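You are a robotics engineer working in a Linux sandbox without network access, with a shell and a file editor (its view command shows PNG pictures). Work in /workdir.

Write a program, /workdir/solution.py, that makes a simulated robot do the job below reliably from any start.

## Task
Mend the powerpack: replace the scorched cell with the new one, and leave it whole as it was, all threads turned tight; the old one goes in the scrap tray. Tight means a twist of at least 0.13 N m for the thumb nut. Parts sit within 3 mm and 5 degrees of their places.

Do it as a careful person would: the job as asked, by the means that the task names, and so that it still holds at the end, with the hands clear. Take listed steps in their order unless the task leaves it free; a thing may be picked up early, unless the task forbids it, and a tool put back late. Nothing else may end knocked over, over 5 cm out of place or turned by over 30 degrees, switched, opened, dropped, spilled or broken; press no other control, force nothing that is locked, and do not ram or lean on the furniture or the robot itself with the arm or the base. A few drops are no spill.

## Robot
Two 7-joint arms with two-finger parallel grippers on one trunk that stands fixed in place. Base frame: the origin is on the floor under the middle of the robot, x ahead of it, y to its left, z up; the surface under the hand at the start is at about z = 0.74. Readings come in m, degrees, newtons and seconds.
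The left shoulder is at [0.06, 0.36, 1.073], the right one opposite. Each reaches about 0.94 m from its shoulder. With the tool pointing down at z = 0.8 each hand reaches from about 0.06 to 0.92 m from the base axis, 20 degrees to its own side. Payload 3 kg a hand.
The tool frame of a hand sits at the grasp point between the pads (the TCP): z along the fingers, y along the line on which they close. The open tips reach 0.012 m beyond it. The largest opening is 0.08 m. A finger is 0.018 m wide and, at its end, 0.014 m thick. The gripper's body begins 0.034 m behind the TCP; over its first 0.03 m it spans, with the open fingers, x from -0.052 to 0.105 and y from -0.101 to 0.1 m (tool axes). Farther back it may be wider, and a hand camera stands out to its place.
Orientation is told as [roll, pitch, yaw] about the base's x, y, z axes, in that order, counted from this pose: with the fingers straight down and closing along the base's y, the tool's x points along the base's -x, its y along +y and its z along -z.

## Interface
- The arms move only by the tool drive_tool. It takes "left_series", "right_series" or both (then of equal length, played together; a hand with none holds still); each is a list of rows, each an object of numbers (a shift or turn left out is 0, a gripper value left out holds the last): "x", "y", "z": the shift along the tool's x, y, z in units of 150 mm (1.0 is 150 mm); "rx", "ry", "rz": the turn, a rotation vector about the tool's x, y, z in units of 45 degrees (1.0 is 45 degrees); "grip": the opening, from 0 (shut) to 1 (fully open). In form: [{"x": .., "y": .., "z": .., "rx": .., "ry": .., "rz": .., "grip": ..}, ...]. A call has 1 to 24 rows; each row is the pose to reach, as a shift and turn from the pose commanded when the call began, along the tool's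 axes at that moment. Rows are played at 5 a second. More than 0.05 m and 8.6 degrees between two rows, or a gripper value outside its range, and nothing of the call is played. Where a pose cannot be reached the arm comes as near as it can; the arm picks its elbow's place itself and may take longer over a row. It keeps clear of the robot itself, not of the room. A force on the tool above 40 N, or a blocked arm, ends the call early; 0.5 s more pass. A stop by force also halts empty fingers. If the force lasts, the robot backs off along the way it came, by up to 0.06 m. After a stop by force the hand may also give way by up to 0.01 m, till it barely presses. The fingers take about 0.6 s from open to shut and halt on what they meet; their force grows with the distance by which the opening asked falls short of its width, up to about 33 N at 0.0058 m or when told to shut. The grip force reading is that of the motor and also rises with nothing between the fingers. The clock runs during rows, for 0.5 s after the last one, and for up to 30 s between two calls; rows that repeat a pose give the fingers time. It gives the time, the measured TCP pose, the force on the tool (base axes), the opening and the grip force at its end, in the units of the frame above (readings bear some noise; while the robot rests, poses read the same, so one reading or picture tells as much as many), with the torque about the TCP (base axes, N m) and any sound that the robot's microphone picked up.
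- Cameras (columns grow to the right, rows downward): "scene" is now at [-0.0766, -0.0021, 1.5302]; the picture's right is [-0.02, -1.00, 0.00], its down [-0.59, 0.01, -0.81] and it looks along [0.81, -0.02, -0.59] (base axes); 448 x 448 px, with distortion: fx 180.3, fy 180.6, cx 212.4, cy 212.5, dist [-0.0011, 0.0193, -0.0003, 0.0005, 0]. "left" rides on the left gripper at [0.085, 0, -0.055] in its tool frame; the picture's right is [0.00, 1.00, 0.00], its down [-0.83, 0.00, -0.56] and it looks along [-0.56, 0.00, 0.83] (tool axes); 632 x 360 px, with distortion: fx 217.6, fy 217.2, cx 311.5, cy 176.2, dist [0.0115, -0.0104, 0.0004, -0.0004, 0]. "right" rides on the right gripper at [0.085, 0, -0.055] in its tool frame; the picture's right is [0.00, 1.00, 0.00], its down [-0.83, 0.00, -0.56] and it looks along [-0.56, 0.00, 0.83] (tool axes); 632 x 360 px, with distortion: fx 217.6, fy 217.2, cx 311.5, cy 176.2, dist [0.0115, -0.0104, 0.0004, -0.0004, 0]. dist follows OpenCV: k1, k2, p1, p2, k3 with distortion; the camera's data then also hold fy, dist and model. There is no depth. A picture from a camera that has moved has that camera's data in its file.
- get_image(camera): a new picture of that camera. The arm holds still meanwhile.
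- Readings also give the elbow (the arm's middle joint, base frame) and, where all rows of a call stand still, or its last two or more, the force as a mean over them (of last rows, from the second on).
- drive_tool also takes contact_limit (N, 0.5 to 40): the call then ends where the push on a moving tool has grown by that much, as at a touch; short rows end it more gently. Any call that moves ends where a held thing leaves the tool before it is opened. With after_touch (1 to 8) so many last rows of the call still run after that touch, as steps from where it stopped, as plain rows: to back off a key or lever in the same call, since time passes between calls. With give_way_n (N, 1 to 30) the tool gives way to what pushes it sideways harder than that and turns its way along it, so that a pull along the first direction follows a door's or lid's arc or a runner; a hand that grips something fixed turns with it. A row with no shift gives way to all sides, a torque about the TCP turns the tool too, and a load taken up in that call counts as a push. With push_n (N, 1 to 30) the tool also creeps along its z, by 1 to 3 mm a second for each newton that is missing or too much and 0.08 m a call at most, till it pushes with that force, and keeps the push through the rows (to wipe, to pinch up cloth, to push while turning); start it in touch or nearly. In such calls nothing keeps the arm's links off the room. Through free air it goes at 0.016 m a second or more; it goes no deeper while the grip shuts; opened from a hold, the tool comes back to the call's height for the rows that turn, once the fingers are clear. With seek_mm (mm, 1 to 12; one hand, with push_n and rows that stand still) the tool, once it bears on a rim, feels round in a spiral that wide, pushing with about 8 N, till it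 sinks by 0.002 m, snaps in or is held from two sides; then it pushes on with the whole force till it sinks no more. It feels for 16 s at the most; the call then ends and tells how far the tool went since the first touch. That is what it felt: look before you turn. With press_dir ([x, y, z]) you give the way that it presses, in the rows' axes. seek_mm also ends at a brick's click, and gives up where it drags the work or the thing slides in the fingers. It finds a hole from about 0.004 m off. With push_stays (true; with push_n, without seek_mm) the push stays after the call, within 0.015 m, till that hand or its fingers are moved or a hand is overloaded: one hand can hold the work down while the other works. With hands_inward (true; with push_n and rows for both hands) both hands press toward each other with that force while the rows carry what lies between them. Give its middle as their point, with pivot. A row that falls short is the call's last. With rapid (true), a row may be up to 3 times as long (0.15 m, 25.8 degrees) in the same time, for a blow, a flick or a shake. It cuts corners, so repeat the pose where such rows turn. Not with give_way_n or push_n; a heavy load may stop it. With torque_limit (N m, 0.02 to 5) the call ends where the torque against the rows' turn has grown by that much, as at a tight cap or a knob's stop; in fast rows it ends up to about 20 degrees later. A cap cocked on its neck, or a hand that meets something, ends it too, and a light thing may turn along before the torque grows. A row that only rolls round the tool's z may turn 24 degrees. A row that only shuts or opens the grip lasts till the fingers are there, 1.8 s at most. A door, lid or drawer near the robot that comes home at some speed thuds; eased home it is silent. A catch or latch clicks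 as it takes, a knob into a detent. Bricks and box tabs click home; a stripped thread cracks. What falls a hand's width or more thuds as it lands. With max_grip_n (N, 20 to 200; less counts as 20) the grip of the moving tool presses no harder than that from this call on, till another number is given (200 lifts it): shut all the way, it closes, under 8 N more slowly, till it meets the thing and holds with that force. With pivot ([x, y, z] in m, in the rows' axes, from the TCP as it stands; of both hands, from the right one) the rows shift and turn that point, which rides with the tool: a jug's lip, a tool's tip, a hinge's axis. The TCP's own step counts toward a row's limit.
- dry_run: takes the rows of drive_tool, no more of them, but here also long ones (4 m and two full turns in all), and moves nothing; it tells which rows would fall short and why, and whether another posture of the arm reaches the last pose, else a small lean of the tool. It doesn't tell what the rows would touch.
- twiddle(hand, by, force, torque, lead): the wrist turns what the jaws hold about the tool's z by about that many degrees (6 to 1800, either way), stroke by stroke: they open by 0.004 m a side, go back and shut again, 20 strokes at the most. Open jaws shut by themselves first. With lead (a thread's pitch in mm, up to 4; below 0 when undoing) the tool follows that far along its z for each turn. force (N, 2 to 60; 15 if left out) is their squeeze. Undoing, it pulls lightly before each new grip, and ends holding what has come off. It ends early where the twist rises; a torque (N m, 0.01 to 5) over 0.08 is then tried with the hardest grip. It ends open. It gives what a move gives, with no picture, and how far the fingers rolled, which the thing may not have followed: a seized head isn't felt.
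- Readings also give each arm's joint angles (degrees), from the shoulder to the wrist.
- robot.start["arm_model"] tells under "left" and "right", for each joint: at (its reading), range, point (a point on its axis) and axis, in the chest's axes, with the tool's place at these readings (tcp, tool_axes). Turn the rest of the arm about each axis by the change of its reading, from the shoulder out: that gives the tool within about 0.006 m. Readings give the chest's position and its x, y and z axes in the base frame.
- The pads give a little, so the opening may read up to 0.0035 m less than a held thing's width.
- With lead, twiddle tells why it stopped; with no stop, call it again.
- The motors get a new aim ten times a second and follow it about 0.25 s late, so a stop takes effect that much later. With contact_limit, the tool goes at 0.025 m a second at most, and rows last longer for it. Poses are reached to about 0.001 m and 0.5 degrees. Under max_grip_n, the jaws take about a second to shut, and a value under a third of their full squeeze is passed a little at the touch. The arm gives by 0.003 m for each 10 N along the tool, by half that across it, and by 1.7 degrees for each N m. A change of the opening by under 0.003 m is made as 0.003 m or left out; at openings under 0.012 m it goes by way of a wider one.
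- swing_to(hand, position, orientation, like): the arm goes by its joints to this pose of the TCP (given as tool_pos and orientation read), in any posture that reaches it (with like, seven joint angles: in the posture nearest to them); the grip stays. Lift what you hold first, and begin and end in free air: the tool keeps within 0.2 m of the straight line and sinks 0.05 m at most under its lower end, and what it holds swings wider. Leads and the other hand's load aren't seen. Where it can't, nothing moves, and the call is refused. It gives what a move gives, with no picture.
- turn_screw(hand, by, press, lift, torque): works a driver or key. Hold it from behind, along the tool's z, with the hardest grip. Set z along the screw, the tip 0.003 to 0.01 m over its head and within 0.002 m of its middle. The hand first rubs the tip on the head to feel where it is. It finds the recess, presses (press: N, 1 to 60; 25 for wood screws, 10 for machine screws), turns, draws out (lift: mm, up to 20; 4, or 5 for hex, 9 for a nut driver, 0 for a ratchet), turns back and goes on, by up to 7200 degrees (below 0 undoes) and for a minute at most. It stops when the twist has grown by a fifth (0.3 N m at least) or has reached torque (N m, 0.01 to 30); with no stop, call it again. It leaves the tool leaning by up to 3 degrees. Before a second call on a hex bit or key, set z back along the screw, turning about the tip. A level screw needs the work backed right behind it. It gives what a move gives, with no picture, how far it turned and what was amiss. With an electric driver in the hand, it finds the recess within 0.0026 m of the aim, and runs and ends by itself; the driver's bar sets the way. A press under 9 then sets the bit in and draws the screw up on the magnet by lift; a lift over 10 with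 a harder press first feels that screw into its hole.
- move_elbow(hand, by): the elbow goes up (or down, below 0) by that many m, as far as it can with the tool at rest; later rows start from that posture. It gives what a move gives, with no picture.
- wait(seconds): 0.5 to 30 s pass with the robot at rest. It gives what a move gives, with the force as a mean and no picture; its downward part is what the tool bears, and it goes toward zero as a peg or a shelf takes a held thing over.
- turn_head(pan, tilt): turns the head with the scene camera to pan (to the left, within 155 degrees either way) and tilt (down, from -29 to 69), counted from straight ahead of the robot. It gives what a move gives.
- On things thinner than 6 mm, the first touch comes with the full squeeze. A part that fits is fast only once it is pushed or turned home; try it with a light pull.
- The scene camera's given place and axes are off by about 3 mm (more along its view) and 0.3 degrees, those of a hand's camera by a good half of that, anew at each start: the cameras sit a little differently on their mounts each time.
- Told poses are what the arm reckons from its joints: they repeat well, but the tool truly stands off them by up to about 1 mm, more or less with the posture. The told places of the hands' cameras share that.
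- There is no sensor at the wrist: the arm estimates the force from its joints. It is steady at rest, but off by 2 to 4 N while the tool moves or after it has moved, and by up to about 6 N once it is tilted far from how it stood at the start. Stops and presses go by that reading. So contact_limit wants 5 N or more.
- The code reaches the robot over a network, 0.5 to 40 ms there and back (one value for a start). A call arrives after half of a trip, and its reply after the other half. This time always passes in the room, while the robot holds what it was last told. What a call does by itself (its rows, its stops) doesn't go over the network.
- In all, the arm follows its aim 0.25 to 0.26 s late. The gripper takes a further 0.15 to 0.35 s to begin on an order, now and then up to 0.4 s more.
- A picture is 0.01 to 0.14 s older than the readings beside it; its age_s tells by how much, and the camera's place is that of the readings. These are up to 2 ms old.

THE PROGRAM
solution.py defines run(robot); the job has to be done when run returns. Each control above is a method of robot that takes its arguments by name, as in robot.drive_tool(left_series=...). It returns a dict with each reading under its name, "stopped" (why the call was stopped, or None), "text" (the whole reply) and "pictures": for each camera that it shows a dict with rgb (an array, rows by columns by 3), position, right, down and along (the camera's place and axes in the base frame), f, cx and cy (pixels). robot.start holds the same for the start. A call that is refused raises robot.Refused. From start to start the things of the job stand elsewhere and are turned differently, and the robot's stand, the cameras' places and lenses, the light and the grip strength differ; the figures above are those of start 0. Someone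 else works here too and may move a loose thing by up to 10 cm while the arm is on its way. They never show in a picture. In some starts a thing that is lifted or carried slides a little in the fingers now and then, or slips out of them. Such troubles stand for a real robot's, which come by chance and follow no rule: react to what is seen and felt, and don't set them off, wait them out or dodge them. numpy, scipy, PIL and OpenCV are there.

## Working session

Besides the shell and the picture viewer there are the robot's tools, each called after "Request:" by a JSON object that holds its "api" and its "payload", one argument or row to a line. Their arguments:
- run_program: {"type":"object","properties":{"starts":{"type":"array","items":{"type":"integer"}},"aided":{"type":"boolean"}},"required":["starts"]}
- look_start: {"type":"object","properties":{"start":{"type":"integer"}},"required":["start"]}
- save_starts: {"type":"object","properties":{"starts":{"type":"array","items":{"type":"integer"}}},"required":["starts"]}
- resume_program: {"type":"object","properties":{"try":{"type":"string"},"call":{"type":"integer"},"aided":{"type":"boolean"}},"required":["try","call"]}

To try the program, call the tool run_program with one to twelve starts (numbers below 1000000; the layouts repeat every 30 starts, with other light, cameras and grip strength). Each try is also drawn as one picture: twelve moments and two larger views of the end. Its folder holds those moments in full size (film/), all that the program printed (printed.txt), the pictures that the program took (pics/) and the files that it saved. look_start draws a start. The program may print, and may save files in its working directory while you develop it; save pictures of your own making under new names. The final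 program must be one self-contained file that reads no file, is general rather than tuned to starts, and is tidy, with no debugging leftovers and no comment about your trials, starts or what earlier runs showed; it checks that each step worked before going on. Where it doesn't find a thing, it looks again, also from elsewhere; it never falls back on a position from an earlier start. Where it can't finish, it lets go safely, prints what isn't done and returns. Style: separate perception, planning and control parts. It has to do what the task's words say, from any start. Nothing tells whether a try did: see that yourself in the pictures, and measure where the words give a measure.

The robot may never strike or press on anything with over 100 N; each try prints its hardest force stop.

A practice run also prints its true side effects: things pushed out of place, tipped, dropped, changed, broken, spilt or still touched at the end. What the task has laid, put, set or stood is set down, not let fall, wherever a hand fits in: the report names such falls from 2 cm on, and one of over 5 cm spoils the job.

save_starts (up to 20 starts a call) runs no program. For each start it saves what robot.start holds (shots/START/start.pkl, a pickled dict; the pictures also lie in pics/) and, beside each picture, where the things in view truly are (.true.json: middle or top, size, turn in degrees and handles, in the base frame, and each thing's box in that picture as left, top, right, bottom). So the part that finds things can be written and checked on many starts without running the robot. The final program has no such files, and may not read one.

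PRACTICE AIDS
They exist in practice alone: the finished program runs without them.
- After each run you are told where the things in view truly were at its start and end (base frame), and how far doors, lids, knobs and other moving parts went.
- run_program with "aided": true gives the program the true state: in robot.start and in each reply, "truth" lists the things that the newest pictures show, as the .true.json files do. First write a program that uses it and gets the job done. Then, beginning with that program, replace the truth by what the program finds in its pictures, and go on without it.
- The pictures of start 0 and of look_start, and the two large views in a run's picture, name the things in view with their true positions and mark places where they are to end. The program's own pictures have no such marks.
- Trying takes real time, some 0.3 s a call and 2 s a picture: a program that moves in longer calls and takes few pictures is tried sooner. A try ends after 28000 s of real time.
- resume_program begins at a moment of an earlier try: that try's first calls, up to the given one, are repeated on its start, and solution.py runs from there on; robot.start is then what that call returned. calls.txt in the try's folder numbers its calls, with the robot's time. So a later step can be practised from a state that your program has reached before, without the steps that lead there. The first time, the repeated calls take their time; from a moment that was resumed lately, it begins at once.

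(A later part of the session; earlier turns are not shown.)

Request:
{"api": "run_program", "payload": {
  "starts": [63,64,71,74,76,78,79,80,81,82,84,85],
  "aided": true
}}

```text
start 63: the program ran to its end; ended at 870 s after 285 calls; force stops 0; side effects: bp worn was dropped, not set down; picture: runs/053_start63/film.png
truly, at the start (base frame, m): cell frame middle [0.513, 0.055, 0.81], turned -90.0 degrees; contact lid middle [0.513, 0.055, 0.822], turned -90.0 degrees; new cell middle [0.463, 0.266, 0.773], turned 59.0 degrees; thumb nut middle [0.513, 0.118, 0.836], turned -90.0 degrees; thumb nut middle [0.513, -0.008, 0.836], turned -90.0 degrees; scrap tray top [0.468, -0.091, 0.744], turned 11.0 degrees; swab tube middle [0.42, -0.194, 0.785], turned -90.0 degrees; scrap tray middle [0.468, -0.091, 0.752], turned 11.0 degrees; orange keycap middle [0.544, 0.292, 0.745], turned -90.0 degrees; lens fluid bottle middle [0.43, -0.247, 0.774], turned -90.0 degrees; cell stand middle [0.513, 0.205, 0.751], turned -90.0 degrees; powerpack base middle [0.513, 0.055, 0.79], turned -90.0 degrees; grey keycap middle [0.544, 0.34, 0.745], turned -90.0 degrees; grey keycap middle [0.596, 0.292, 0.745], turned -97.0 degrees; cleaning caddy middle [0.433, -0.272, 0.752], turned -90.0 degrees; orange keycap middle [0.596, 0.34, 0.745], turned -97.0 degrees
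truly, at the end (base frame, m): contact lid middle [0.368, 0.333, 0.756], turned -92.0 degrees; battery cell middle [0.511, 0.089, 0.781], turned -92.0 degrees; battery cell middle [0.51, 0.067, 0.781], turned -92.0 degrees; new cell middle [0.463, 0.266, 0.773], turned 59.0 degrees; battery cell middle [0.509, 0.022, 0.781], turned -92.0 degrees; thumb nut middle [0.365, 0.128, 0.746], turned 179.0 degrees; thumb nut middle [0.372, 0.051, 0.746], turned 180.0 degrees; scorched cell middle [0.516, -0.032, 0.751], turned -93.0 degrees; scrap tray top [0.467, -0.094, 0.744], turned 10.0 degrees; screen spray middle [0.34, -0.344, 0.795], turned -90.0 degrees; putty pot middle [0.425, -0.317, 0.769], turned -90.0 degrees; air blower middle [0.335, -0.277, 0.798], turned -90.0 degrees; keypad base middle [0.545, 0.54, 0.755], turned -90.0 degrees; lens fluid bottle middle [0.43, -0.247, 0.774], turned -90.0 degrees; red lens brush middle [0.33, -0.212, 0.788], turned -90.0 degrees; cleaning caddy middle [0.433, -0.272, 0.752], turned -90.0 degrees
While trying to take the lid off: the lid has left the fingers.
While trying to put the scorched cell in the tray: the scorched cell has left the fingers.
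Stopped: the scorched cell is not to be seen.
Not done: find the scorched cell; put the scorched cell in the tray; put the new cell in; put the frame back; put the lid back; screw the first thumb nut on; screw the second thumb nut on; turn the first thumb nut down; turn the second thumb nut down; tighten the first thumb nut; tighten the second thumb nut; see that the scorched cell is still in the tray.

start 64: the program ran to its end; ended at 730 s after 231 calls; force stops 0; side effects: none; picture: runs/053_start64/film.png
truly, at the start (base frame, m): cell frame middle [0.613, 0.005, 0.81], turned -90.0 degrees; contact lid middle [0.613, 0.005, 0.822], turned -90.0 degrees; battery cell middle [0.613, 0.039, 0.781], turned -90.0 degrees; battery cell middle [0.613, 0.016, 0.781], turned -90.0 degrees; new cell middle [0.448, 0.121, 0.773], turned 37.0 degrees; battery cell middle [0.613, -0.029, 0.781], turned -90.0 degrees; thumb nut middle [0.613, 0.068, 0.836], turned -90.0 degrees; thumb nut middle [0.613, -0.058, 0.836], turned -90.0 degrees; scorched cell middle [0.613, -0.006, 0.781], turned -90.0 degrees; scrap tray top [0.614, -0.144, 0.744], turned -107.0 degrees; swab tube middle [0.52, -0.244, 0.785], turned -90.0 degrees; red lens brush middle [0.43, -0.262, 0.788], turned -90.0 degrees; cell stand middle [0.613, 0.155, 0.751], turned -90.0 degrees; orange keycap middle [0.644, 0.242, 0.745], turned -90.0 degrees; grey keycap middle [0.644, 0.29, 0.745], turned -90.0 degrees; lens fluid bottle middle [0.53, -0.297, 0.774], turned -90.0 degrees
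truly, at the end (base frame, m): cell frame middle [0.612, 0.005, 0.81], turned -89.0 degrees; contact lid middle [0.56, 0.092, 0.75], turned -101.0 degrees; battery cell middle [0.612, 0.039, 0.781], turned -89.0 degrees; battery cell middle [0.612, 0.017, 0.781], turned -89.0 degrees; new cell middle [0.448, 0.121, 0.773], turned 37.0 degrees; battery cell middle [0.613, -0.028, 0.781], turned -89.0 degrees; thumb nut middle [0.443, -0.075, 0.746], turned 5.0 degrees; thumb nut middle [0.464, 0.0, 0.746], turned -20.0 degrees; scorched cell middle [0.613, -0.006, 0.781], turned -89.0 degrees; scrap tray top [0.614, -0.144, 0.744], turned -107.0 degrees; screen spray middle [0.44, -0.394, 0.795], turned -90.0 degrees; air blower middle [0.435, -0.327, 0.798], turned -90.0 degrees; putty pot middle [0.525, -0.367, 0.769], turned -90.0 degrees; red lens brush middle [0.43, -0.262, 0.788], turned -90.0 degrees; lens fluid bottle middle [0.53, -0.297, 0.774], turned -90.0 degrees; swab tube middle [0.52, -0.244, 0.785], turned -90.0 degrees
While trying to take the lid off: the lid has left the fingers.
While trying to put the lid on a free place: the fingers met something on the way down.
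While trying to put the lid on a free place: the fingers met something on the way down.
While trying to put the lid on a free place: the fingers met something on the way down.
While trying to put the lid on a free place: the fingers met something on the way down.
While trying to put the lid on a free place: the fingers met something on the way down.
While trying to put the lid on a free place: the lid lay where the fingers could not grip it.
While trying to put the lid on a free place: the lid lay where the fingers could not grip it.
While trying to put the lid on a free place: the lid lay where the fingers could not grip it.
Stopped: too many tries to put the lid on a free place.
Not done: put the lid on a free place; take the frame off; put the scorched cell in the tray; put the new cell in; put the frame back; put the lid back; screw the first thumb nut on; screw the second thumb nut on; turn the first thumb nut down; turn the second thumb nut down; tighten the first thumb nut; tighten the second thumb nut; see that the scorched cell is still in the tray.

start 71: the program ran to its end; ended at 1347 s after 409 calls; force stops 0; side effects: none; picture: runs/053_start71/film.png
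truly, at the start (base frame, m): cell frame middle [0.563, 0.055, 0.81], turned -90.0 degrees; contact lid middle [0.563, 0.055, 0.822], turned -90.0 degrees; new cell middle [0.5, -0.029, 0.773], turned -102.0 degrees; thumb nut middle [0.563, 0.118, 0.836], turned -90.0 degrees; thumb nut middle [0.563, -0.008, 0.836], turned -90.0 degrees; scrap tray top [0.585, -0.095, 0.744], turned -90.0 degrees; swab tube middle [0.47, -0.194, 0.785], turned -90.0 degrees; grey keycap middle [0.594, 0.34, 0.745], turned -90.0 degrees; orange keycap middle [0.594, 0.292, 0.745], turned -90.0 degrees; orange keycap middle [0.646, 0.34, 0.745], turned -97.0 degrees; teal keycap middle [0.594, 0.388, 0.745], turned -83.0 degrees; grey keycap middle [0.646, 0.292, 0.745], turned -97.0 degrees; teal keycap middle [0.646, 0.388, 0.745], turned -83.0 degrees; lens fluid bottle middle [0.48, -0.247, 0.774], turned -90.0 degrees; black knob middle [0.725, 0.355, 0.748], turned -90.0 degrees; cell stand middle [0.563, 0.205, 0.751], turned -90.0 degrees
truly, at the end (base frame, m): cell frame middle [0.564, 0.054, 0.81], turned -90.0 degrees; contact lid middle [0.564, 0.053, 0.822], turned -90.0 degrees; battery cell middle [0.564, 0.087, 0.781], turned -91.0 degrees; battery cell middle [0.564, 0.065, 0.781], turned -91.0 degrees; new cell middle [0.564, 0.043, 0.781], turned -57.0 degrees; battery cell middle [0.564, 0.02, 0.781], turned -91.0 degrees; thumb nut middle [0.564, 0.117, 0.836], turned -171.0 degrees; thumb nut middle [0.563, -0.009, 0.836], turned 50.0 degrees; scorched cell middle [0.585, -0.092, 0.777], turned -90.0 degrees; scrap tray top [0.585, -0.095, 0.744], turned -90.0 degrees; screen spray middle [0.39, -0.344, 0.795], turned -90.0 degrees; air blower middle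 [0.385, -0.277, 0.798], turned -90.0 degrees; putty pot middle [0.475, -0.317, 0.769], turned -90.0 degrees; red lens brush middle [0.38, -0.212, 0.788], turned -90.0 degrees; keypad base middle [0.595, 0.54, 0.755], turned -90.0 degrees; lens fluid bottle middle [0.48, -0.247, 0.774], turned -90.0 degrees
While trying to take the second thumb nut off: the thumb nut has left the fingers.
While trying to put the new cell in: the new cell has left the fingers.
While trying to put the frame back: the lid has left the fingers.
The powerpack is mended.

start 74: the program ran to its end; ended at 1412 s after 493 calls; force stops 0; side effects: none; picture: runs/053_start74/film.png
truly, at the start (base frame, m): cell frame middle [0.563, -0.045, 0.81], turned -90.0 degrees; contact lid middle [0.563, -0.045, 0.822], turned -90.0 degrees; new cell middle [0.666, -0.006, 0.773], turned 140.0 degrees; thumb nut middle [0.563, 0.018, 0.836], turned -90.0 degrees; thumb nut middle [0.563, -0.108, 0.836], turned -90.0 degrees; scrap tray top [0.48, -0.031, 0.744], turned -173.0 degrees; orange keycap middle [0.594, 0.192, 0.745], turned -90.0 degrees; grey keycap middle [0.646, 0.192, 0.745], turned -97.0 degrees; grey keycap middle [0.594, 0.24, 0.745], turned -90.0 degrees; orange keycap middle [0.646, 0.24, 0.745], turned -97.0 degrees; cell stand middle [0.563, 0.105, 0.751], turned -90.0 degrees; swab tube middle [0.47, -0.294, 0.785], turned -90.0 degrees; teal keycap middle [0.593, 0.288, 0.745], turned -83.0 degrees; teal keycap middle [0.646, 0.288, 0.745], turned -83.0 degrees; black knob middle [0.725, 0.255, 0.748], turned -90.0 degrees; red lens brush middle [0.38, -0.312, 0.788], turned -90.0 degrees
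truly, at the end (base frame, m): cell frame middle [0.562, -0.044, 0.81], turned -90.0 degrees; contact lid middle [0.562, -0.044, 0.822], turned -90.0 degrees; battery cell middle [0.562, -0.01, 0.781], turned -90.0 degrees; battery cell middle [0.562, -0.033, 0.781], turned -90.0 degrees; new cell middle [0.562, -0.055, 0.781], turned 126.0 degrees; battery cell middle [0.562, -0.078, 0.781], turned -90.0 degrees; thumb nut middle [0.562, 0.019, 0.836], turned -45.0 degrees; thumb nut middle [0.562, -0.107, 0.836], turned 40.0 degrees; scorched cell middle [0.48, -0.03, 0.777], turned -91.0 degrees; scrap tray top [0.48, -0.031, 0.744], turned -173.0 degrees; screen spray middle [0.39, -0.444, 0.795], turned -90.0 degrees; air blower middle [0.385, -0.377, 0.798], turned -90.0 degrees; putty pot middle [0.475, -0.417, 0.769], turned -90.0 degrees; red lens brush middle [0.38, -0.312, 0.788], turned -90.0 degrees; lens fluid bottle middle [0.48, -0.347, 0.774], turned -90.0 degrees; swab tube middle [0.47, -0.294, 0.785], turned -90.0 degrees
While trying to take the second thumb nut off: the thumb nut has left the fingers.
While trying to put the frame back: the lid has left the fingers.
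While trying to put the lid back: the right hand did not get to its place (the held thing left the tool).
While trying to tighten the first thumb nut: the left hand did not get to its place (out of reach).
While trying to tighten the first thumb nut: the left hand did not get to its place (out of reach).
While trying to tighten the first thumb nut: the left hand did not get to its place (out of reach).
While trying to tighten the first thumb nut: the left hand did not get to its place (out of reach).
While trying to tighten the first thumb nut: the left hand did not get to its place (out of reach).
While trying to tighten the first thumb nut: the left hand did not get to its place (out of reach).
While trying to tighten the first thumb nut: the left hand did not get to its place (out of reach).
While trying to tighten the first thumb nut: the left hand did not get to its place (out of reach).
Stopped: too many tries to tighten the first thumb nut.
Not done: tighten the first thumb nut; tighten the second thumb nut; see that the scorched cell is still in the tray.

start 76: the program ran to its end; ended at 429 s after 131 calls; force stops 0; side effects: bp base was pushed out of place; bp nut0 is still touched; picture: runs/053_start76/film.png
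truly, at the start (base frame, m): cell frame middle [0.513, -0.045, 0.81], turned -90.0 degrees; contact lid middle [0.513, -0.045, 0.822], turned -90.0 degrees; new cell middle [0.438, 0.028, 0.773], turned 106.0 degrees; thumb nut middle [0.513, 0.018, 0.836], turned -90.0 degrees; thumb nut middle [0.513, -0.108, 0.836], turned -90.0 degrees; scrap tray top [0.468, -0.194, 0.744], turned 60.0 degrees; swab tube middle [0.42, -0.294, 0.785], turned -90.0 degrees; orange keycap middle [0.544, 0.192, 0.745], turned -90.0 degrees; lens fluid bottle middle [0.43, -0.347, 0.774], turned -90.0 degrees; grey keycap middle [0.544, 0.24, 0.745], turned -90.0 degrees; grey keycap middle [0.596, 0.192, 0.745], turned -97.0 degrees; cell stand middle [0.513, 0.105, 0.751], turned -90.0 degrees; orange keycap middle [0.596, 0.24, 0.745], turned -97.0 degrees; teal keycap middle [0.543, 0.288, 0.745], turned -83.0 degrees; putty pot middle [0.425, -0.417, 0.769], turned -90.0 degrees; cleaning caddy middle [0.433, -0.372, 0.752], turned -90.0 degrees
truly, at the end (base frame, m): contact lid middle [0.347, -0.162, 0.839], turned -92.0 degrees; new cell middle [0.438, 0.028, 0.773], turned 106.0 degrees; thumb nut middle [0.348, -0.105, 0.87], turned -75.0 degrees; thumb nut middle [0.384, 0.079, 0.746], turned -151.0 degrees; scrap tray top [0.453, -0.235, 0.744], turned 90.0 degrees; powerpack base middle [0.347, -0.152, 0.807], turned -92.0 degrees; scrap tray middle [0.453, -0.235, 0.752], turned 90.0 degrees; swab tube middle [0.421, -0.297, 0.785], turned -90.0 degrees; red lens brush middle [0.331, -0.315, 0.788], turned -90.0 degrees; lens fluid bottle middle [0.431, -0.35, 0.774], turned -90.0 degrees; cell stand middle [0.513, 0.105, 0.751], turned -90.0 degrees; air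 blower middle [0.336, -0.38, 0.798], turned -90.0 degrees; cleaning caddy middle [0.434, -0.375, 0.752], turned -90.0 degrees; putty pot middle [0.426, -0.42, 0.769], turned -90.0 degrees; screen spray middle [0.341, -0.447, 0.795], turned -90.0 degrees; orange keycap middle [0.544, 0.192, 0.745], turned -90.0 degrees
While trying to take the first thumb nut off: the thumb nut has left the fingers.
While trying to put the thumb nut on a free place: the right hand met something on the way down.
While trying to see how the work stands: the right hand met something on the way down.
While trying to see how the work stands: the right hand met something on the way down.
While trying to see how the work stands: the right hand met something on the way down.
While trying to see how the work stands: the right hand met something on the way down.
While trying to see how the work stands: the right hand met something on the way down.
While trying to see how the work stands: the right hand met something on the way down.
While trying to see how the work stands: the right hand met something on the way down.
While trying to see how the work stands: the right hand met something on the way down.
While trying to see how the work stands: the right hand met something on the way down.
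Stopped: too many tries to see how the work stands.
While clearing the hands: the right hand met something on the way down.
While clearing the hands: the right hand met something on the way down.
While clearing the hands: the right hand met something on the way down.
Not done: take the second thumb nut off; take the lid off; take the frame off; put the scorched cell in the tray; put the new cell in; put the frame back; put the lid back; screw the first thumb nut on; screw the second thumb nut on; turn the first thumb nut down; turn the second thumb nut down; tighten the first thumb nut; tighten the second thumb nut; see that the scorched cell is still in the tray.

start 78: the program ran to its end; ended at 1544 s after 528 calls; force stops 1, the hardest at 40 N; side effects: none; picture: runs/053_start78/film.png
truly, at the start (base frame, m): cell frame middle [0.513, 0.055, 0.81], turned -90.0 degrees; contact lid middle [0.513, 0.055, 0.822], turned -90.0 degrees; new cell middle [0.637, 0.163, 0.773], turned 169.0 degrees; thumb nut middle [0.513, 0.118, 0.836], turned -90.0 degrees; thumb nut middle [0.513, -0.008, 0.836], turned -90.0 degrees; scrap tray top [0.535, -0.095, 0.744], turned -90.0 degrees; grey keycap middle [0.596, 0.292, 0.745], turned -97.0 degrees; orange keycap middle [0.543, 0.292, 0.745], turned -90.0 degrees; orange keycap middle [0.596, 0.34, 0.745], turned -97.0 degrees; grey keycap middle [0.543, 0.34, 0.745], turned -90.0 degrees; teal keycap middle [0.596, 0.388, 0.745], turned -83.0 degrees; black knob middle [0.675, 0.355, 0.748], turned -90.0 degrees; teal keycap middle [0.543, 0.388, 0.745], turned -83.0 degrees; cell stand middle [0.513, 0.205, 0.751], turned -90.0 degrees; green cloth middle [0.755, -0.347, 0.758],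 its own corners [[0.816, -0.25, 0.743], [0.733, -0.319, 0.741], [0.672, -0.451, 0.741], [0.827, -0.325, 0.741]], 22% lying open; cleaning caddy middle [0.433, -0.272, 0.752], turned -90.0 degrees
truly, at the end (base frame, m): cell frame middle [0.513, 0.056, 0.81], turned -90.0 degrees; contact lid middle [0.513, 0.056, 0.822], turned -90.0 degrees; battery cell middle [0.513, 0.09, 0.781], turned -90.0 degrees; battery cell middle [0.513, 0.067, 0.781], turned -90.0 degrees; new cell middle [0.513, 0.045, 0.781], turned 146.0 degrees; battery cell middle [0.513, 0.022, 0.781], turned -90.0 degrees; thumb nut middle [0.513, 0.119, 0.836], turned -73.0 degrees; thumb nut middle [0.513, -0.007, 0.836], turned -171.0 degrees; scorched cell middle [0.535, -0.092, 0.777], turned -90.0 degrees; scrap tray top [0.535, -0.095, 0.744], turned -90.0 degrees; screen spray middle [0.34, -0.344, 0.795], turned -90.0 degrees; putty pot middle [0.425, -0.317, 0.769], turned -90.0 degrees; air blower middle [0.335, -0.277, 0.798], turned -90.0 degrees; keypad base middle [0.545, 0.54, 0.755], turned -90.0 degrees; lens fluid bottle middle [0.43, -0.247, 0.774], turned -90.0 degrees; red lens brush middle [0.33, -0.212, 0.788], turned -90.0 degrees
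While trying to take the second thumb nut off: the thumb nut has left the fingers.
While trying to put the new cell in: the new cell has left the fingers.
While trying to put the new cell on a free place: the new cell lay where the fingers could not grip it.
While trying to put the new cell in: the new cell has left the fingers.
The powerpack is mended.

start 79: the program ran to its end; ended at 2851 s after 1203 calls; force stops 1, the hardest at 40 N; side effects: bp stand was pushed out of place; picture: runs/053_start79/film.png
truly, at the start (base frame, m): cell frame middle [0.563, 0.105, 0.81], turned -90.0 degrees; contact lid middle [0.563, 0.105, 0.822], turned -90.0 degrees; battery cell middle [0.563, 0.139, 0.781], turned -90.0 degrees; battery cell middle [0.563, 0.116, 0.781], turned -90.0 degrees; new cell middle [0.662, 0.259, 0.773], turned -54.0 degrees; battery cell middle [0.563, 0.071, 0.781], turned -90.0 degrees; thumb nut middle [0.563, 0.168, 0.836], turned -90.0 degrees; thumb nut middle [0.563, 0.042, 0.836], turned -90.0 degrees; scorched cell middle [0.563, 0.094, 0.781], turned -90.0 degrees; scrap tray top [0.542, -0.041, 0.744], turned -66.0 degrees; swab tube middle [0.47, -0.144, 0.785], turned -90.0 degrees; red lens brush middle [0.38, -0.162, 0.788], turned -90.0 degrees; scrap tray middle [0.542, -0.041, 0.752], turned -66.0 degrees; lens fluid bottle middle [0.48, -0.197, 0.774], turned -90.0 degrees; orange keycap middle [0.593, 0.342, 0.745], turned -90.0 degrees; cell stand middle [0.563, 0.255, 0.751], turned -90.0 degrees
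truly, at the end (base frame, m): cell frame middle [0.563, 0.105, 0.81], turned -89.0 degrees; contact lid middle [0.564, 0.105, 0.822], turned -89.0 degrees; battery cell middle [0.563, 0.139, 0.781], turned -90.0 degrees; battery cell middle [0.564, 0.116, 0.781], turned -90.0 degrees; new cell middle [0.563, 0.094, 0.781], turned -124.0 degrees; battery cell middle [0.564, 0.071, 0.781], turned -90.0 degrees; thumb nut middle [0.564, 0.042, 0.836], turned 24.0 degrees; thumb nut middle [0.563, 0.168, 0.836], turned 114.0 degrees; scorched cell middle [0.542, -0.04, 0.777], turned -90.0 degrees; scrap tray top [0.542, -0.041, 0.744], turned -66.0 degrees; screen spray middle [0.39, -0.294, 0.795], turned -90.0 degrees; putty pot middle [0.475, -0.267, 0.769], turned -90.0 degrees; air blower middle [0.385, -0.227, 0.798], turned -90.0 degrees; keypad base middle [0.595, 0.59, 0.755], turned -90.0 degrees
While trying to take the second thumb nut off: the thumb nut has left the fingers.
While trying to put the thumb nut on a free place: the thumb nut lay where the fingers could not grip it.
While trying to put the thumb nut on a free place: the thumb nut is not seen in one place.
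While trying to take the lid off: the lid has left the fingers.
While trying to put the new cell in: the new cell has left the fingers.
While trying to see how the work stands: the left hand met something on the way down.
While trying to put the new cell in: the left hand did not get to its place (out of reach).
While trying to see how the work stands: the left hand did not get to its place (out of reach).
While trying to see how the work stands: the left hand did not get to its place (out of reach).
While trying to screw the first thumb nut on: the thumb nut lay where the fingers could not grip it.
While trying to put the thumb nut on a free place: the thumb nut lay where the fingers could not grip it.
While trying to put the thumb nut on a free place: the thumb nut lay where the fingers could not grip it.
While trying to screw the first thumb nut on: the left hand did not get to its place (stopped in row 2 (left hand): the force on the tool passed its limit at 40 N (the readings are from after the stop); the commanded pose is now the measured one).
While trying to put the thumb nut on a free place: the thumb nut lay where the fingers could not grip it.
The powerpack is mended.

start 80: the program ran to its end; ended at 1393 s after 432 calls; force stops 0; side effects: none; picture: runs/053_start80/film.png
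truly, at the start (base frame, m): contact lid middle [0.563, -0.045, 0.822], turned -90.0 degrees; battery cell middle [0.563, -0.011, 0.781], turned -90.0 degrees; battery cell middle [0.563, -0.034, 0.781], turned -90.0 degrees; new cell middle [0.661, -0.089, 0.773], turned -42.0 degrees; battery cell middle [0.563, -0.079, 0.781], turned -90.0 degrees; thumb nut middle [0.563, 0.018, 0.836], turned -90.0 degrees; thumb nut middle [0.563, -0.108, 0.836], turned -90.0 degrees; scorched cell middle [0.563, -0.056, 0.781], turned -90.0 degrees; scrap tray top [0.585, -0.195, 0.744], turned -90.0 degrees; swab tube middle [0.47, -0.294, 0.785], turned -90.0 degrees; red lens brush middle [0.38, -0.312, 0.788], turned -90.0 degrees; lens fluid bottle middle [0.48, -0.347, 0.774], turned -90.0 degrees; air blower middle [0.385, -0.377, 0.798], turned -90.0 degrees; putty pot middle [0.475, -0.417, 0.769], turned -90.0 degrees; screen spray middle [0.39, -0.444, 0.795], turned -90.0 degrees; grey keycap middle [0.646, 0.192, 0.745], turned -97.0 degrees
truly, at the end (base frame, m): cell frame middle [0.563, -0.044, 0.81], turned -91.0 degrees; contact lid middle [0.563, -0.044, 0.822], turned -91.0 degrees; battery cell middle [0.563, -0.011, 0.781], turned -91.0 degrees; battery cell middle [0.563, -0.033, 0.781], turned -91.0 degrees; new cell middle [0.563, -0.055, 0.781], turned -13.0 degrees; battery cell middle [0.562, -0.078, 0.781], turned -91.0 degrees; thumb nut middle [0.564, 0.019, 0.836], turned -70.0 degrees; thumb nut middle [0.562, -0.107, 0.836], turned 140.0 degrees; scorched cell middle [0.585, -0.192, 0.777], turned -105.0 degrees; scrap tray top [0.585, -0.195, 0.744], turned -90.0 degrees; screen spray middle [0.39, -0.444, 0.795], turned -90.0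 degrees; air blower middle [0.385, -0.377, 0.798], turned -90.0 degrees; putty pot middle [0.475, -0.417, 0.769], turned -90.0 degrees; red lens brush middle [0.38, -0.312, 0.788], turned -90.0 degrees; lens fluid bottle middle [0.48, -0.347, 0.774], turned -90.0 degrees; swab tube middle [0.47, -0.294, 0.785], turned -90.0 degrees
While trying to take the second thumb nut off: the thumb nut has left the fingers.
While trying to take the lid off: the lid has left the fingers.
While trying to put the scorched cell in the tray: the scorched cell has left the fingers.
While trying to screw the first thumb nut on: the fingers did not get the thumb nut.
The powerpack is mended.

start 81: the program ran to its end; ended at 1362 s after 406 calls; force stops 0; side effects: none; picture: runs/053_start81/film.png
truly, at the start (base frame, m): cell frame middle [0.513, 0.105, 0.81], turned -90.0 degrees; contact lid middle [0.513, 0.105, 0.822], turned -90.0 degrees; new cell middle [0.6, 0.086, 0.773], turned 167.0 degrees; thumb nut middle [0.513, 0.168, 0.836], turned -90.0 degrees; thumb nut middle [0.513, 0.042, 0.836], turned -90.0 degrees; scrap tray top [0.535, -0.045, 0.744], turned -90.0 degrees; swab tube middle [0.42, -0.144, 0.785], turned -90.0 degrees; scrap tray middle [0.535, -0.045, 0.752], turned -90.0 degrees; cell stand middle [0.513, 0.255, 0.751], turned -90.0 degrees; orange keycap middle [0.543, 0.342, 0.745], turned -90.0 degrees; lens fluid bottle middle [0.43, -0.197, 0.774], turned -90.0 degrees; grey keycap middle [0.596, 0.342, 0.745], turned -97.0 degrees; grey keycap middle [0.543, 0.39, 0.745], turned -90.0 degrees; orange keycap middle [0.596, 0.39, 0.745], turned -97.0 degrees; cleaning caddy middle [0.433, -0.222, 0.752], turned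 -90.0 degrees; red lens brush middle [0.33, -0.162, 0.788], turned -90.0 degrees
truly, at the end (base frame, m): cell frame middle [0.512, 0.104, 0.81], turned -89.0 degrees; contact lid middle [0.512, 0.104, 0.822], turned -89.0 degrees; battery cell middle [0.511, 0.138, 0.781], turned -89.0 degrees; battery cell middle [0.511, 0.115, 0.781], turned -89.0 degrees; new cell middle [0.512, 0.093, 0.781], turned -177.0 degrees; battery cell middle [0.512, 0.07, 0.781], turned -89.0 degrees; thumb nut middle [0.511, 0.167, 0.836], turned -52.0 degrees; thumb nut middle [0.512, 0.041, 0.836], turned 6.0 degrees; scorched cell middle [0.535, -0.043, 0.777], turned -90.0 degrees; scrap tray top [0.535, -0.045, 0.744], turned -90.0 degrees; screen spray middle [0.34, -0.294, 0.795], turned -90.0 degrees; keypad base middle [0.545, 0.59, 0.755], turned -90.0 degrees; putty pot middle [0.425, -0.267, 0.769], turned -90.0 degrees; air blower middle [0.335, -0.227, 0.798], turned -90.0 degrees; teal keycap middle [0.543, 0.438, 0.745], turned -83.0 degrees; grey keycap middle [0.543, 0.39, 0.745], turned -90.0 degrees
While trying to take the first thumb nut off: the thumb nut has left the fingers.
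While trying to take the first thumb nut off: the thumb nut has left the fingers.
While trying to take the lid off: the lid has left the fingers.
The powerpack is mended.

start 82: the program ran to its end; ended at 1519 s after 543 calls; force stops 0; side effects: none; picture: runs/053_start82/film.png
truly, at the start (base frame, m): cell frame middle [0.563, -0.095, 0.81], turned -90.0 degrees; contact lid middle [0.563, -0.095, 0.822], turned -90.0 degrees; battery cell middle [0.563, -0.061, 0.781], turned -90.0 degrees; battery cell middle [0.563, -0.084, 0.781], turned -90.0 degrees; new cell middle [0.491, 0.012, 0.773], turned -101.0 degrees; battery cell middle [0.563, -0.129, 0.781], turned -90.0 degrees; thumb nut middle [0.563, -0.032, 0.836], turned -90.0 degrees; thumb nut middle [0.563, -0.158, 0.836], turned -90.0 degrees; scorched cell middle [0.563, -0.106, 0.781], turned -90.0 degrees; scrap tray top [0.467, -0.108, 0.744], turned 98.0 degrees; swab tube middle [0.47, -0.344, 0.785], turned -90.0 degrees; red lens brush middle [0.38, -0.362, 0.788], turned -90.0 degrees; grey keycap middle [0.594, 0.19, 0.745], turned -90.0 degrees; lens fluid bottle middle [0.48, -0.397, 0.774], turned -90.0 degrees; orange keycap middle [0.594, 0.142, 0.745], turned -90.0 degrees; teal keycap middle [0.594, 0.238, 0.745], turned -83.0 degrees
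truly, at the end (base frame, m): cell frame middle [0.563, -0.093, 0.81], turned 90.0 degrees; contact lid middle [0.563, -0.093, 0.822], turned -90.0 degrees; battery cell middle [0.563, -0.06, 0.781], turned -90.0 degrees; battery cell middle [0.563, -0.082, 0.781], turned -90.0 degrees; new cell middle [0.563, -0.105, 0.781], turned -86.0 degrees; battery cell middle [0.563, -0.127, 0.781], turned -90.0 degrees; thumb nut middle [0.563, -0.03, 0.836], turned -96.0 degrees; thumb nut middle [0.563, -0.156, 0.836], turned -31.0 degrees; scorched cell middle [0.468, -0.107, 0.777], turned -91.0 degrees; scrap tray top [0.467, -0.108, 0.744], turned 98.0 degrees; screen spray middle [0.39, -0.494, 0.795], turned -90.0 degrees; air blower middle [0.385, -0.427, 0.798], turned -90.0 degrees; red lens brush middle [0.38, -0.362, 0.788], turned -90.0 degrees; putty pot middle [0.475, -0.467, 0.769], turned -90.0 degrees; lens fluid bottle middle [0.48, -0.397, 0.774], turned -90.0 degrees; swab tube middle [0.47, -0.344, 0.785], turned -90.0 degrees
While trying to take the frame off: the frame has left the fingers.
While trying to put the scorched cell in the tray: the scorched cell has left the fingers.
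While trying to put the new cell in: the right hand did not get to its place (the held thing left the tool).
While trying to tighten the first thumb nut: the left hand did not get to its place (out of reach).
While trying to tighten the first thumb nut: the left hand did not get to its place (out of reach).
While trying to tighten the first thumb nut: the left hand did not get to its place (out of reach).
While trying to tighten the first thumb nut: the left hand did not get to its place (out of reach).
While trying to tighten the first thumb nut: the left hand did not get to its place (out of reach).
While trying to tighten the first thumb nut: the left hand did not get to its place (out of reach).
While trying to tighten the first thumb nut: the left hand did not get to its place (out of reach).
While trying to tighten the first thumb nut: the left hand did not get to its place (out of reach).
Stopped: too many tries to tighten the first thumb nut.
Not done: tighten the first thumb nut; tighten the second thumb nut; see that the scorched cell is still in the tray.

start 84: the program ran to its end; ended at 1384 s after 430 calls; force stops 0; side effects: none; picture: runs/053_start84/film.png
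truly, at the start (base frame, m): cell frame middle [0.513, 0.005, 0.81], turned -90.0 degrees; contact lid middle [0.513, 0.005, 0.822], turned -90.0 degrees; new cell middle [0.451, 0.112, 0.773], turned 92.0 degrees; thumb nut middle [0.513, 0.068, 0.836], turned -90.0 degrees; thumb nut middle [0.513, -0.058, 0.836], turned -90.0 degrees; scrap tray top [0.535, -0.145, 0.744], turned -90.0 degrees; scrap tray middle [0.535, -0.145, 0.752], turned -90.0 degrees; swab tube middle [0.42, -0.244, 0.785], turned -90.0 degrees; cleaning caddy middle [0.433, -0.322, 0.752], turned -90.0 degrees; lens fluid bottle middle [0.43, -0.297, 0.774], turned -90.0 degrees; grey keycap middle [0.596, 0.242, 0.745], turned -97.0 degrees; orange keycap middle [0.544, 0.242, 0.745], turned -90.0 degrees; orange keycap middle [0.596, 0.29, 0.745], turned -97.0 degrees; putty pot middle [0.425, -0.367, 0.769], turned -90.0 degrees; grey keycap middle [0.544, 0.29, 0.745], turned -90.0 degrees; green cloth middle [0.755, -0.397, 0.758], its own corners [[0.816, -0.301, 0.743], [0.733, -0.369, 0.741], [0.672, -0.502, 0.741], [0.827, -0.375, 0.741]], 22% lying open
truly, at the end (base frame, m): cell frame middle [0.512, 0.004, 0.81], turned -91.0 degrees; contact lid middle [0.512, 0.004, 0.822], turned -91.0 degrees; battery cell middle [0.512, 0.038, 0.781], turned -90.0 degrees; battery cell middle [0.512, 0.016, 0.781], turned -91.0 degrees; new cell middle [0.512, -0.007, 0.781], turned 78.0 degrees; battery cell middle [0.512, -0.029, 0.781], turned -90.0 degrees; thumb nut middle [0.512, 0.067, 0.836], turned -67.0 degrees; thumb nut middle [0.511, -0.059, 0.836], turned 48.0 degrees; scorched cell middle [0.535, -0.143, 0.777], turned -89.0 degrees; scrap tray top [0.535, -0.145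, 0.744], turned -90.0 degrees; screen spray middle [0.34, -0.394, 0.795], turned -90.0 degrees; putty pot middle [0.425, -0.367, 0.769], turned -90.0 degrees; air blower middle [0.335, -0.327, 0.798], turned -90.0 degrees; red lens brush middle [0.33, -0.262, 0.788], turned -90.0 degrees; lens fluid bottle middle [0.43, -0.297, 0.774], turned -90.0 degrees; swab tube middle [0.42, -0.244, 0.785], turned -90.0 degrees
While trying to put the scorched cell in the tray: the scorched cell has left the fingers.
While trying to put the frame back: the frame has left the fingers.
While trying to put the lid back: the lid has left the fingers.
While trying to screw the first thumb nut on: the thumb nut has left the fingers.
The powerpack is mended.

start 85: the program ran to its end; ended at 1442 s after 486 calls; force stops 0; side effects: none; picture: runs/053_start85/film.png
truly, at the start (base frame, m): cell frame middle [0.613, 0.005, 0.81], turned -90.0 degrees; contact lid middle [0.613, 0.005, 0.822], turned -90.0 degrees; battery cell middle [0.613, 0.039, 0.781], turned -90.0 degrees; battery cell middle [0.613, 0.016, 0.781], turned -90.0 degrees; new cell middle [0.517, 0.173, 0.773], turned 72.0 degrees; battery cell middle [0.613, -0.029, 0.781], turned -90.0 degrees; thumb nut middle [0.613, 0.068, 0.836], turned -90.0 degrees; thumb nut middle [0.613, -0.058, 0.836], turned -90.0 degrees; scorched cell middle [0.613, -0.006, 0.781], turned -90.0 degrees; scrap tray top [0.524, 0.006, 0.744], turned 11.0 degrees; swab tube middle [0.52, -0.244, 0.785], turned -90.0 degrees; lens fluid bottle middle [0.53, -0.297, 0.774], turned -90.0 degrees; cleaning caddy middle [0.533, -0.322, 0.752], turned -90.0 degrees; red lens brush middle [0.43, -0.262,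 0.788], turned -90.0 degrees; putty pot middle [0.525, -0.367, 0.769], turned -90.0 degrees; air blower middle [0.435, -0.327, 0.798], turned -90.0 degrees
truly, at the end (base frame, m): cell frame middle [0.613, 0.006, 0.81], turned -91.0 degrees; contact lid middle [0.613, 0.006, 0.822], turned -91.0 degrees; battery cell middle [0.613, 0.04, 0.781], turned -91.0 degrees; battery cell middle [0.613, 0.017, 0.781], turned -90.0 degrees; new cell middle [0.613, -0.005, 0.781], turned -37.0 degrees; battery cell middle [0.613, -0.028, 0.781], turned -90.0 degrees; thumb nut middle [0.614, 0.069, 0.836], turned -55.0 degrees; thumb nut middle [0.612, -0.057, 0.836], turned -65.0 degrees; scorched cell middle [0.524, 0.008, 0.777], turned -90.0 degrees; scrap tray top [0.524, 0.006, 0.744], turned 11.0 degrees; screen spray middle [0.44, -0.394, 0.795], turned -90.0 degrees; air blower middle [0.435, -0.327, 0.798], turned -90.0 degrees; putty pot middle [0.525, -0.367, 0.769], turned -90.0 degrees; red lens brush middle [0.43, -0.262, 0.788], turned -90.0 degrees; lens fluid bottle middle [0.53, -0.297, 0.774], turned -90.0 degrees; swab tube middle [0.52, -0.244, 0.785], turned -90.0 degrees
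While trying to take the first thumb nut off: the thumb nut has left the fingers.
While trying to put the new cell in: the new cell has left the fingers.
While trying to put the new cell in: the right hand did not get to its place (out of reach).
While trying to see how the work stands: the right hand did not get to its place (out of reach).
While trying to see how the work stands: the right hand did not get to its place (out of reach).
While trying to see how the work stands: the right hand did not get to its place (out of reach).
While trying to see how the work stands: the right hand did not get to its place (out of reach).
While trying to see how the work stands: the right hand did not get to its place (out of reach).
While trying to see how the work stands: the right hand did not get to its place (out of reach).
While trying to see how the work stands: the right hand did not get to its place (out of reach).
While trying to put the frame back: the lid has left the fingers.
The powerpack is mended.
```

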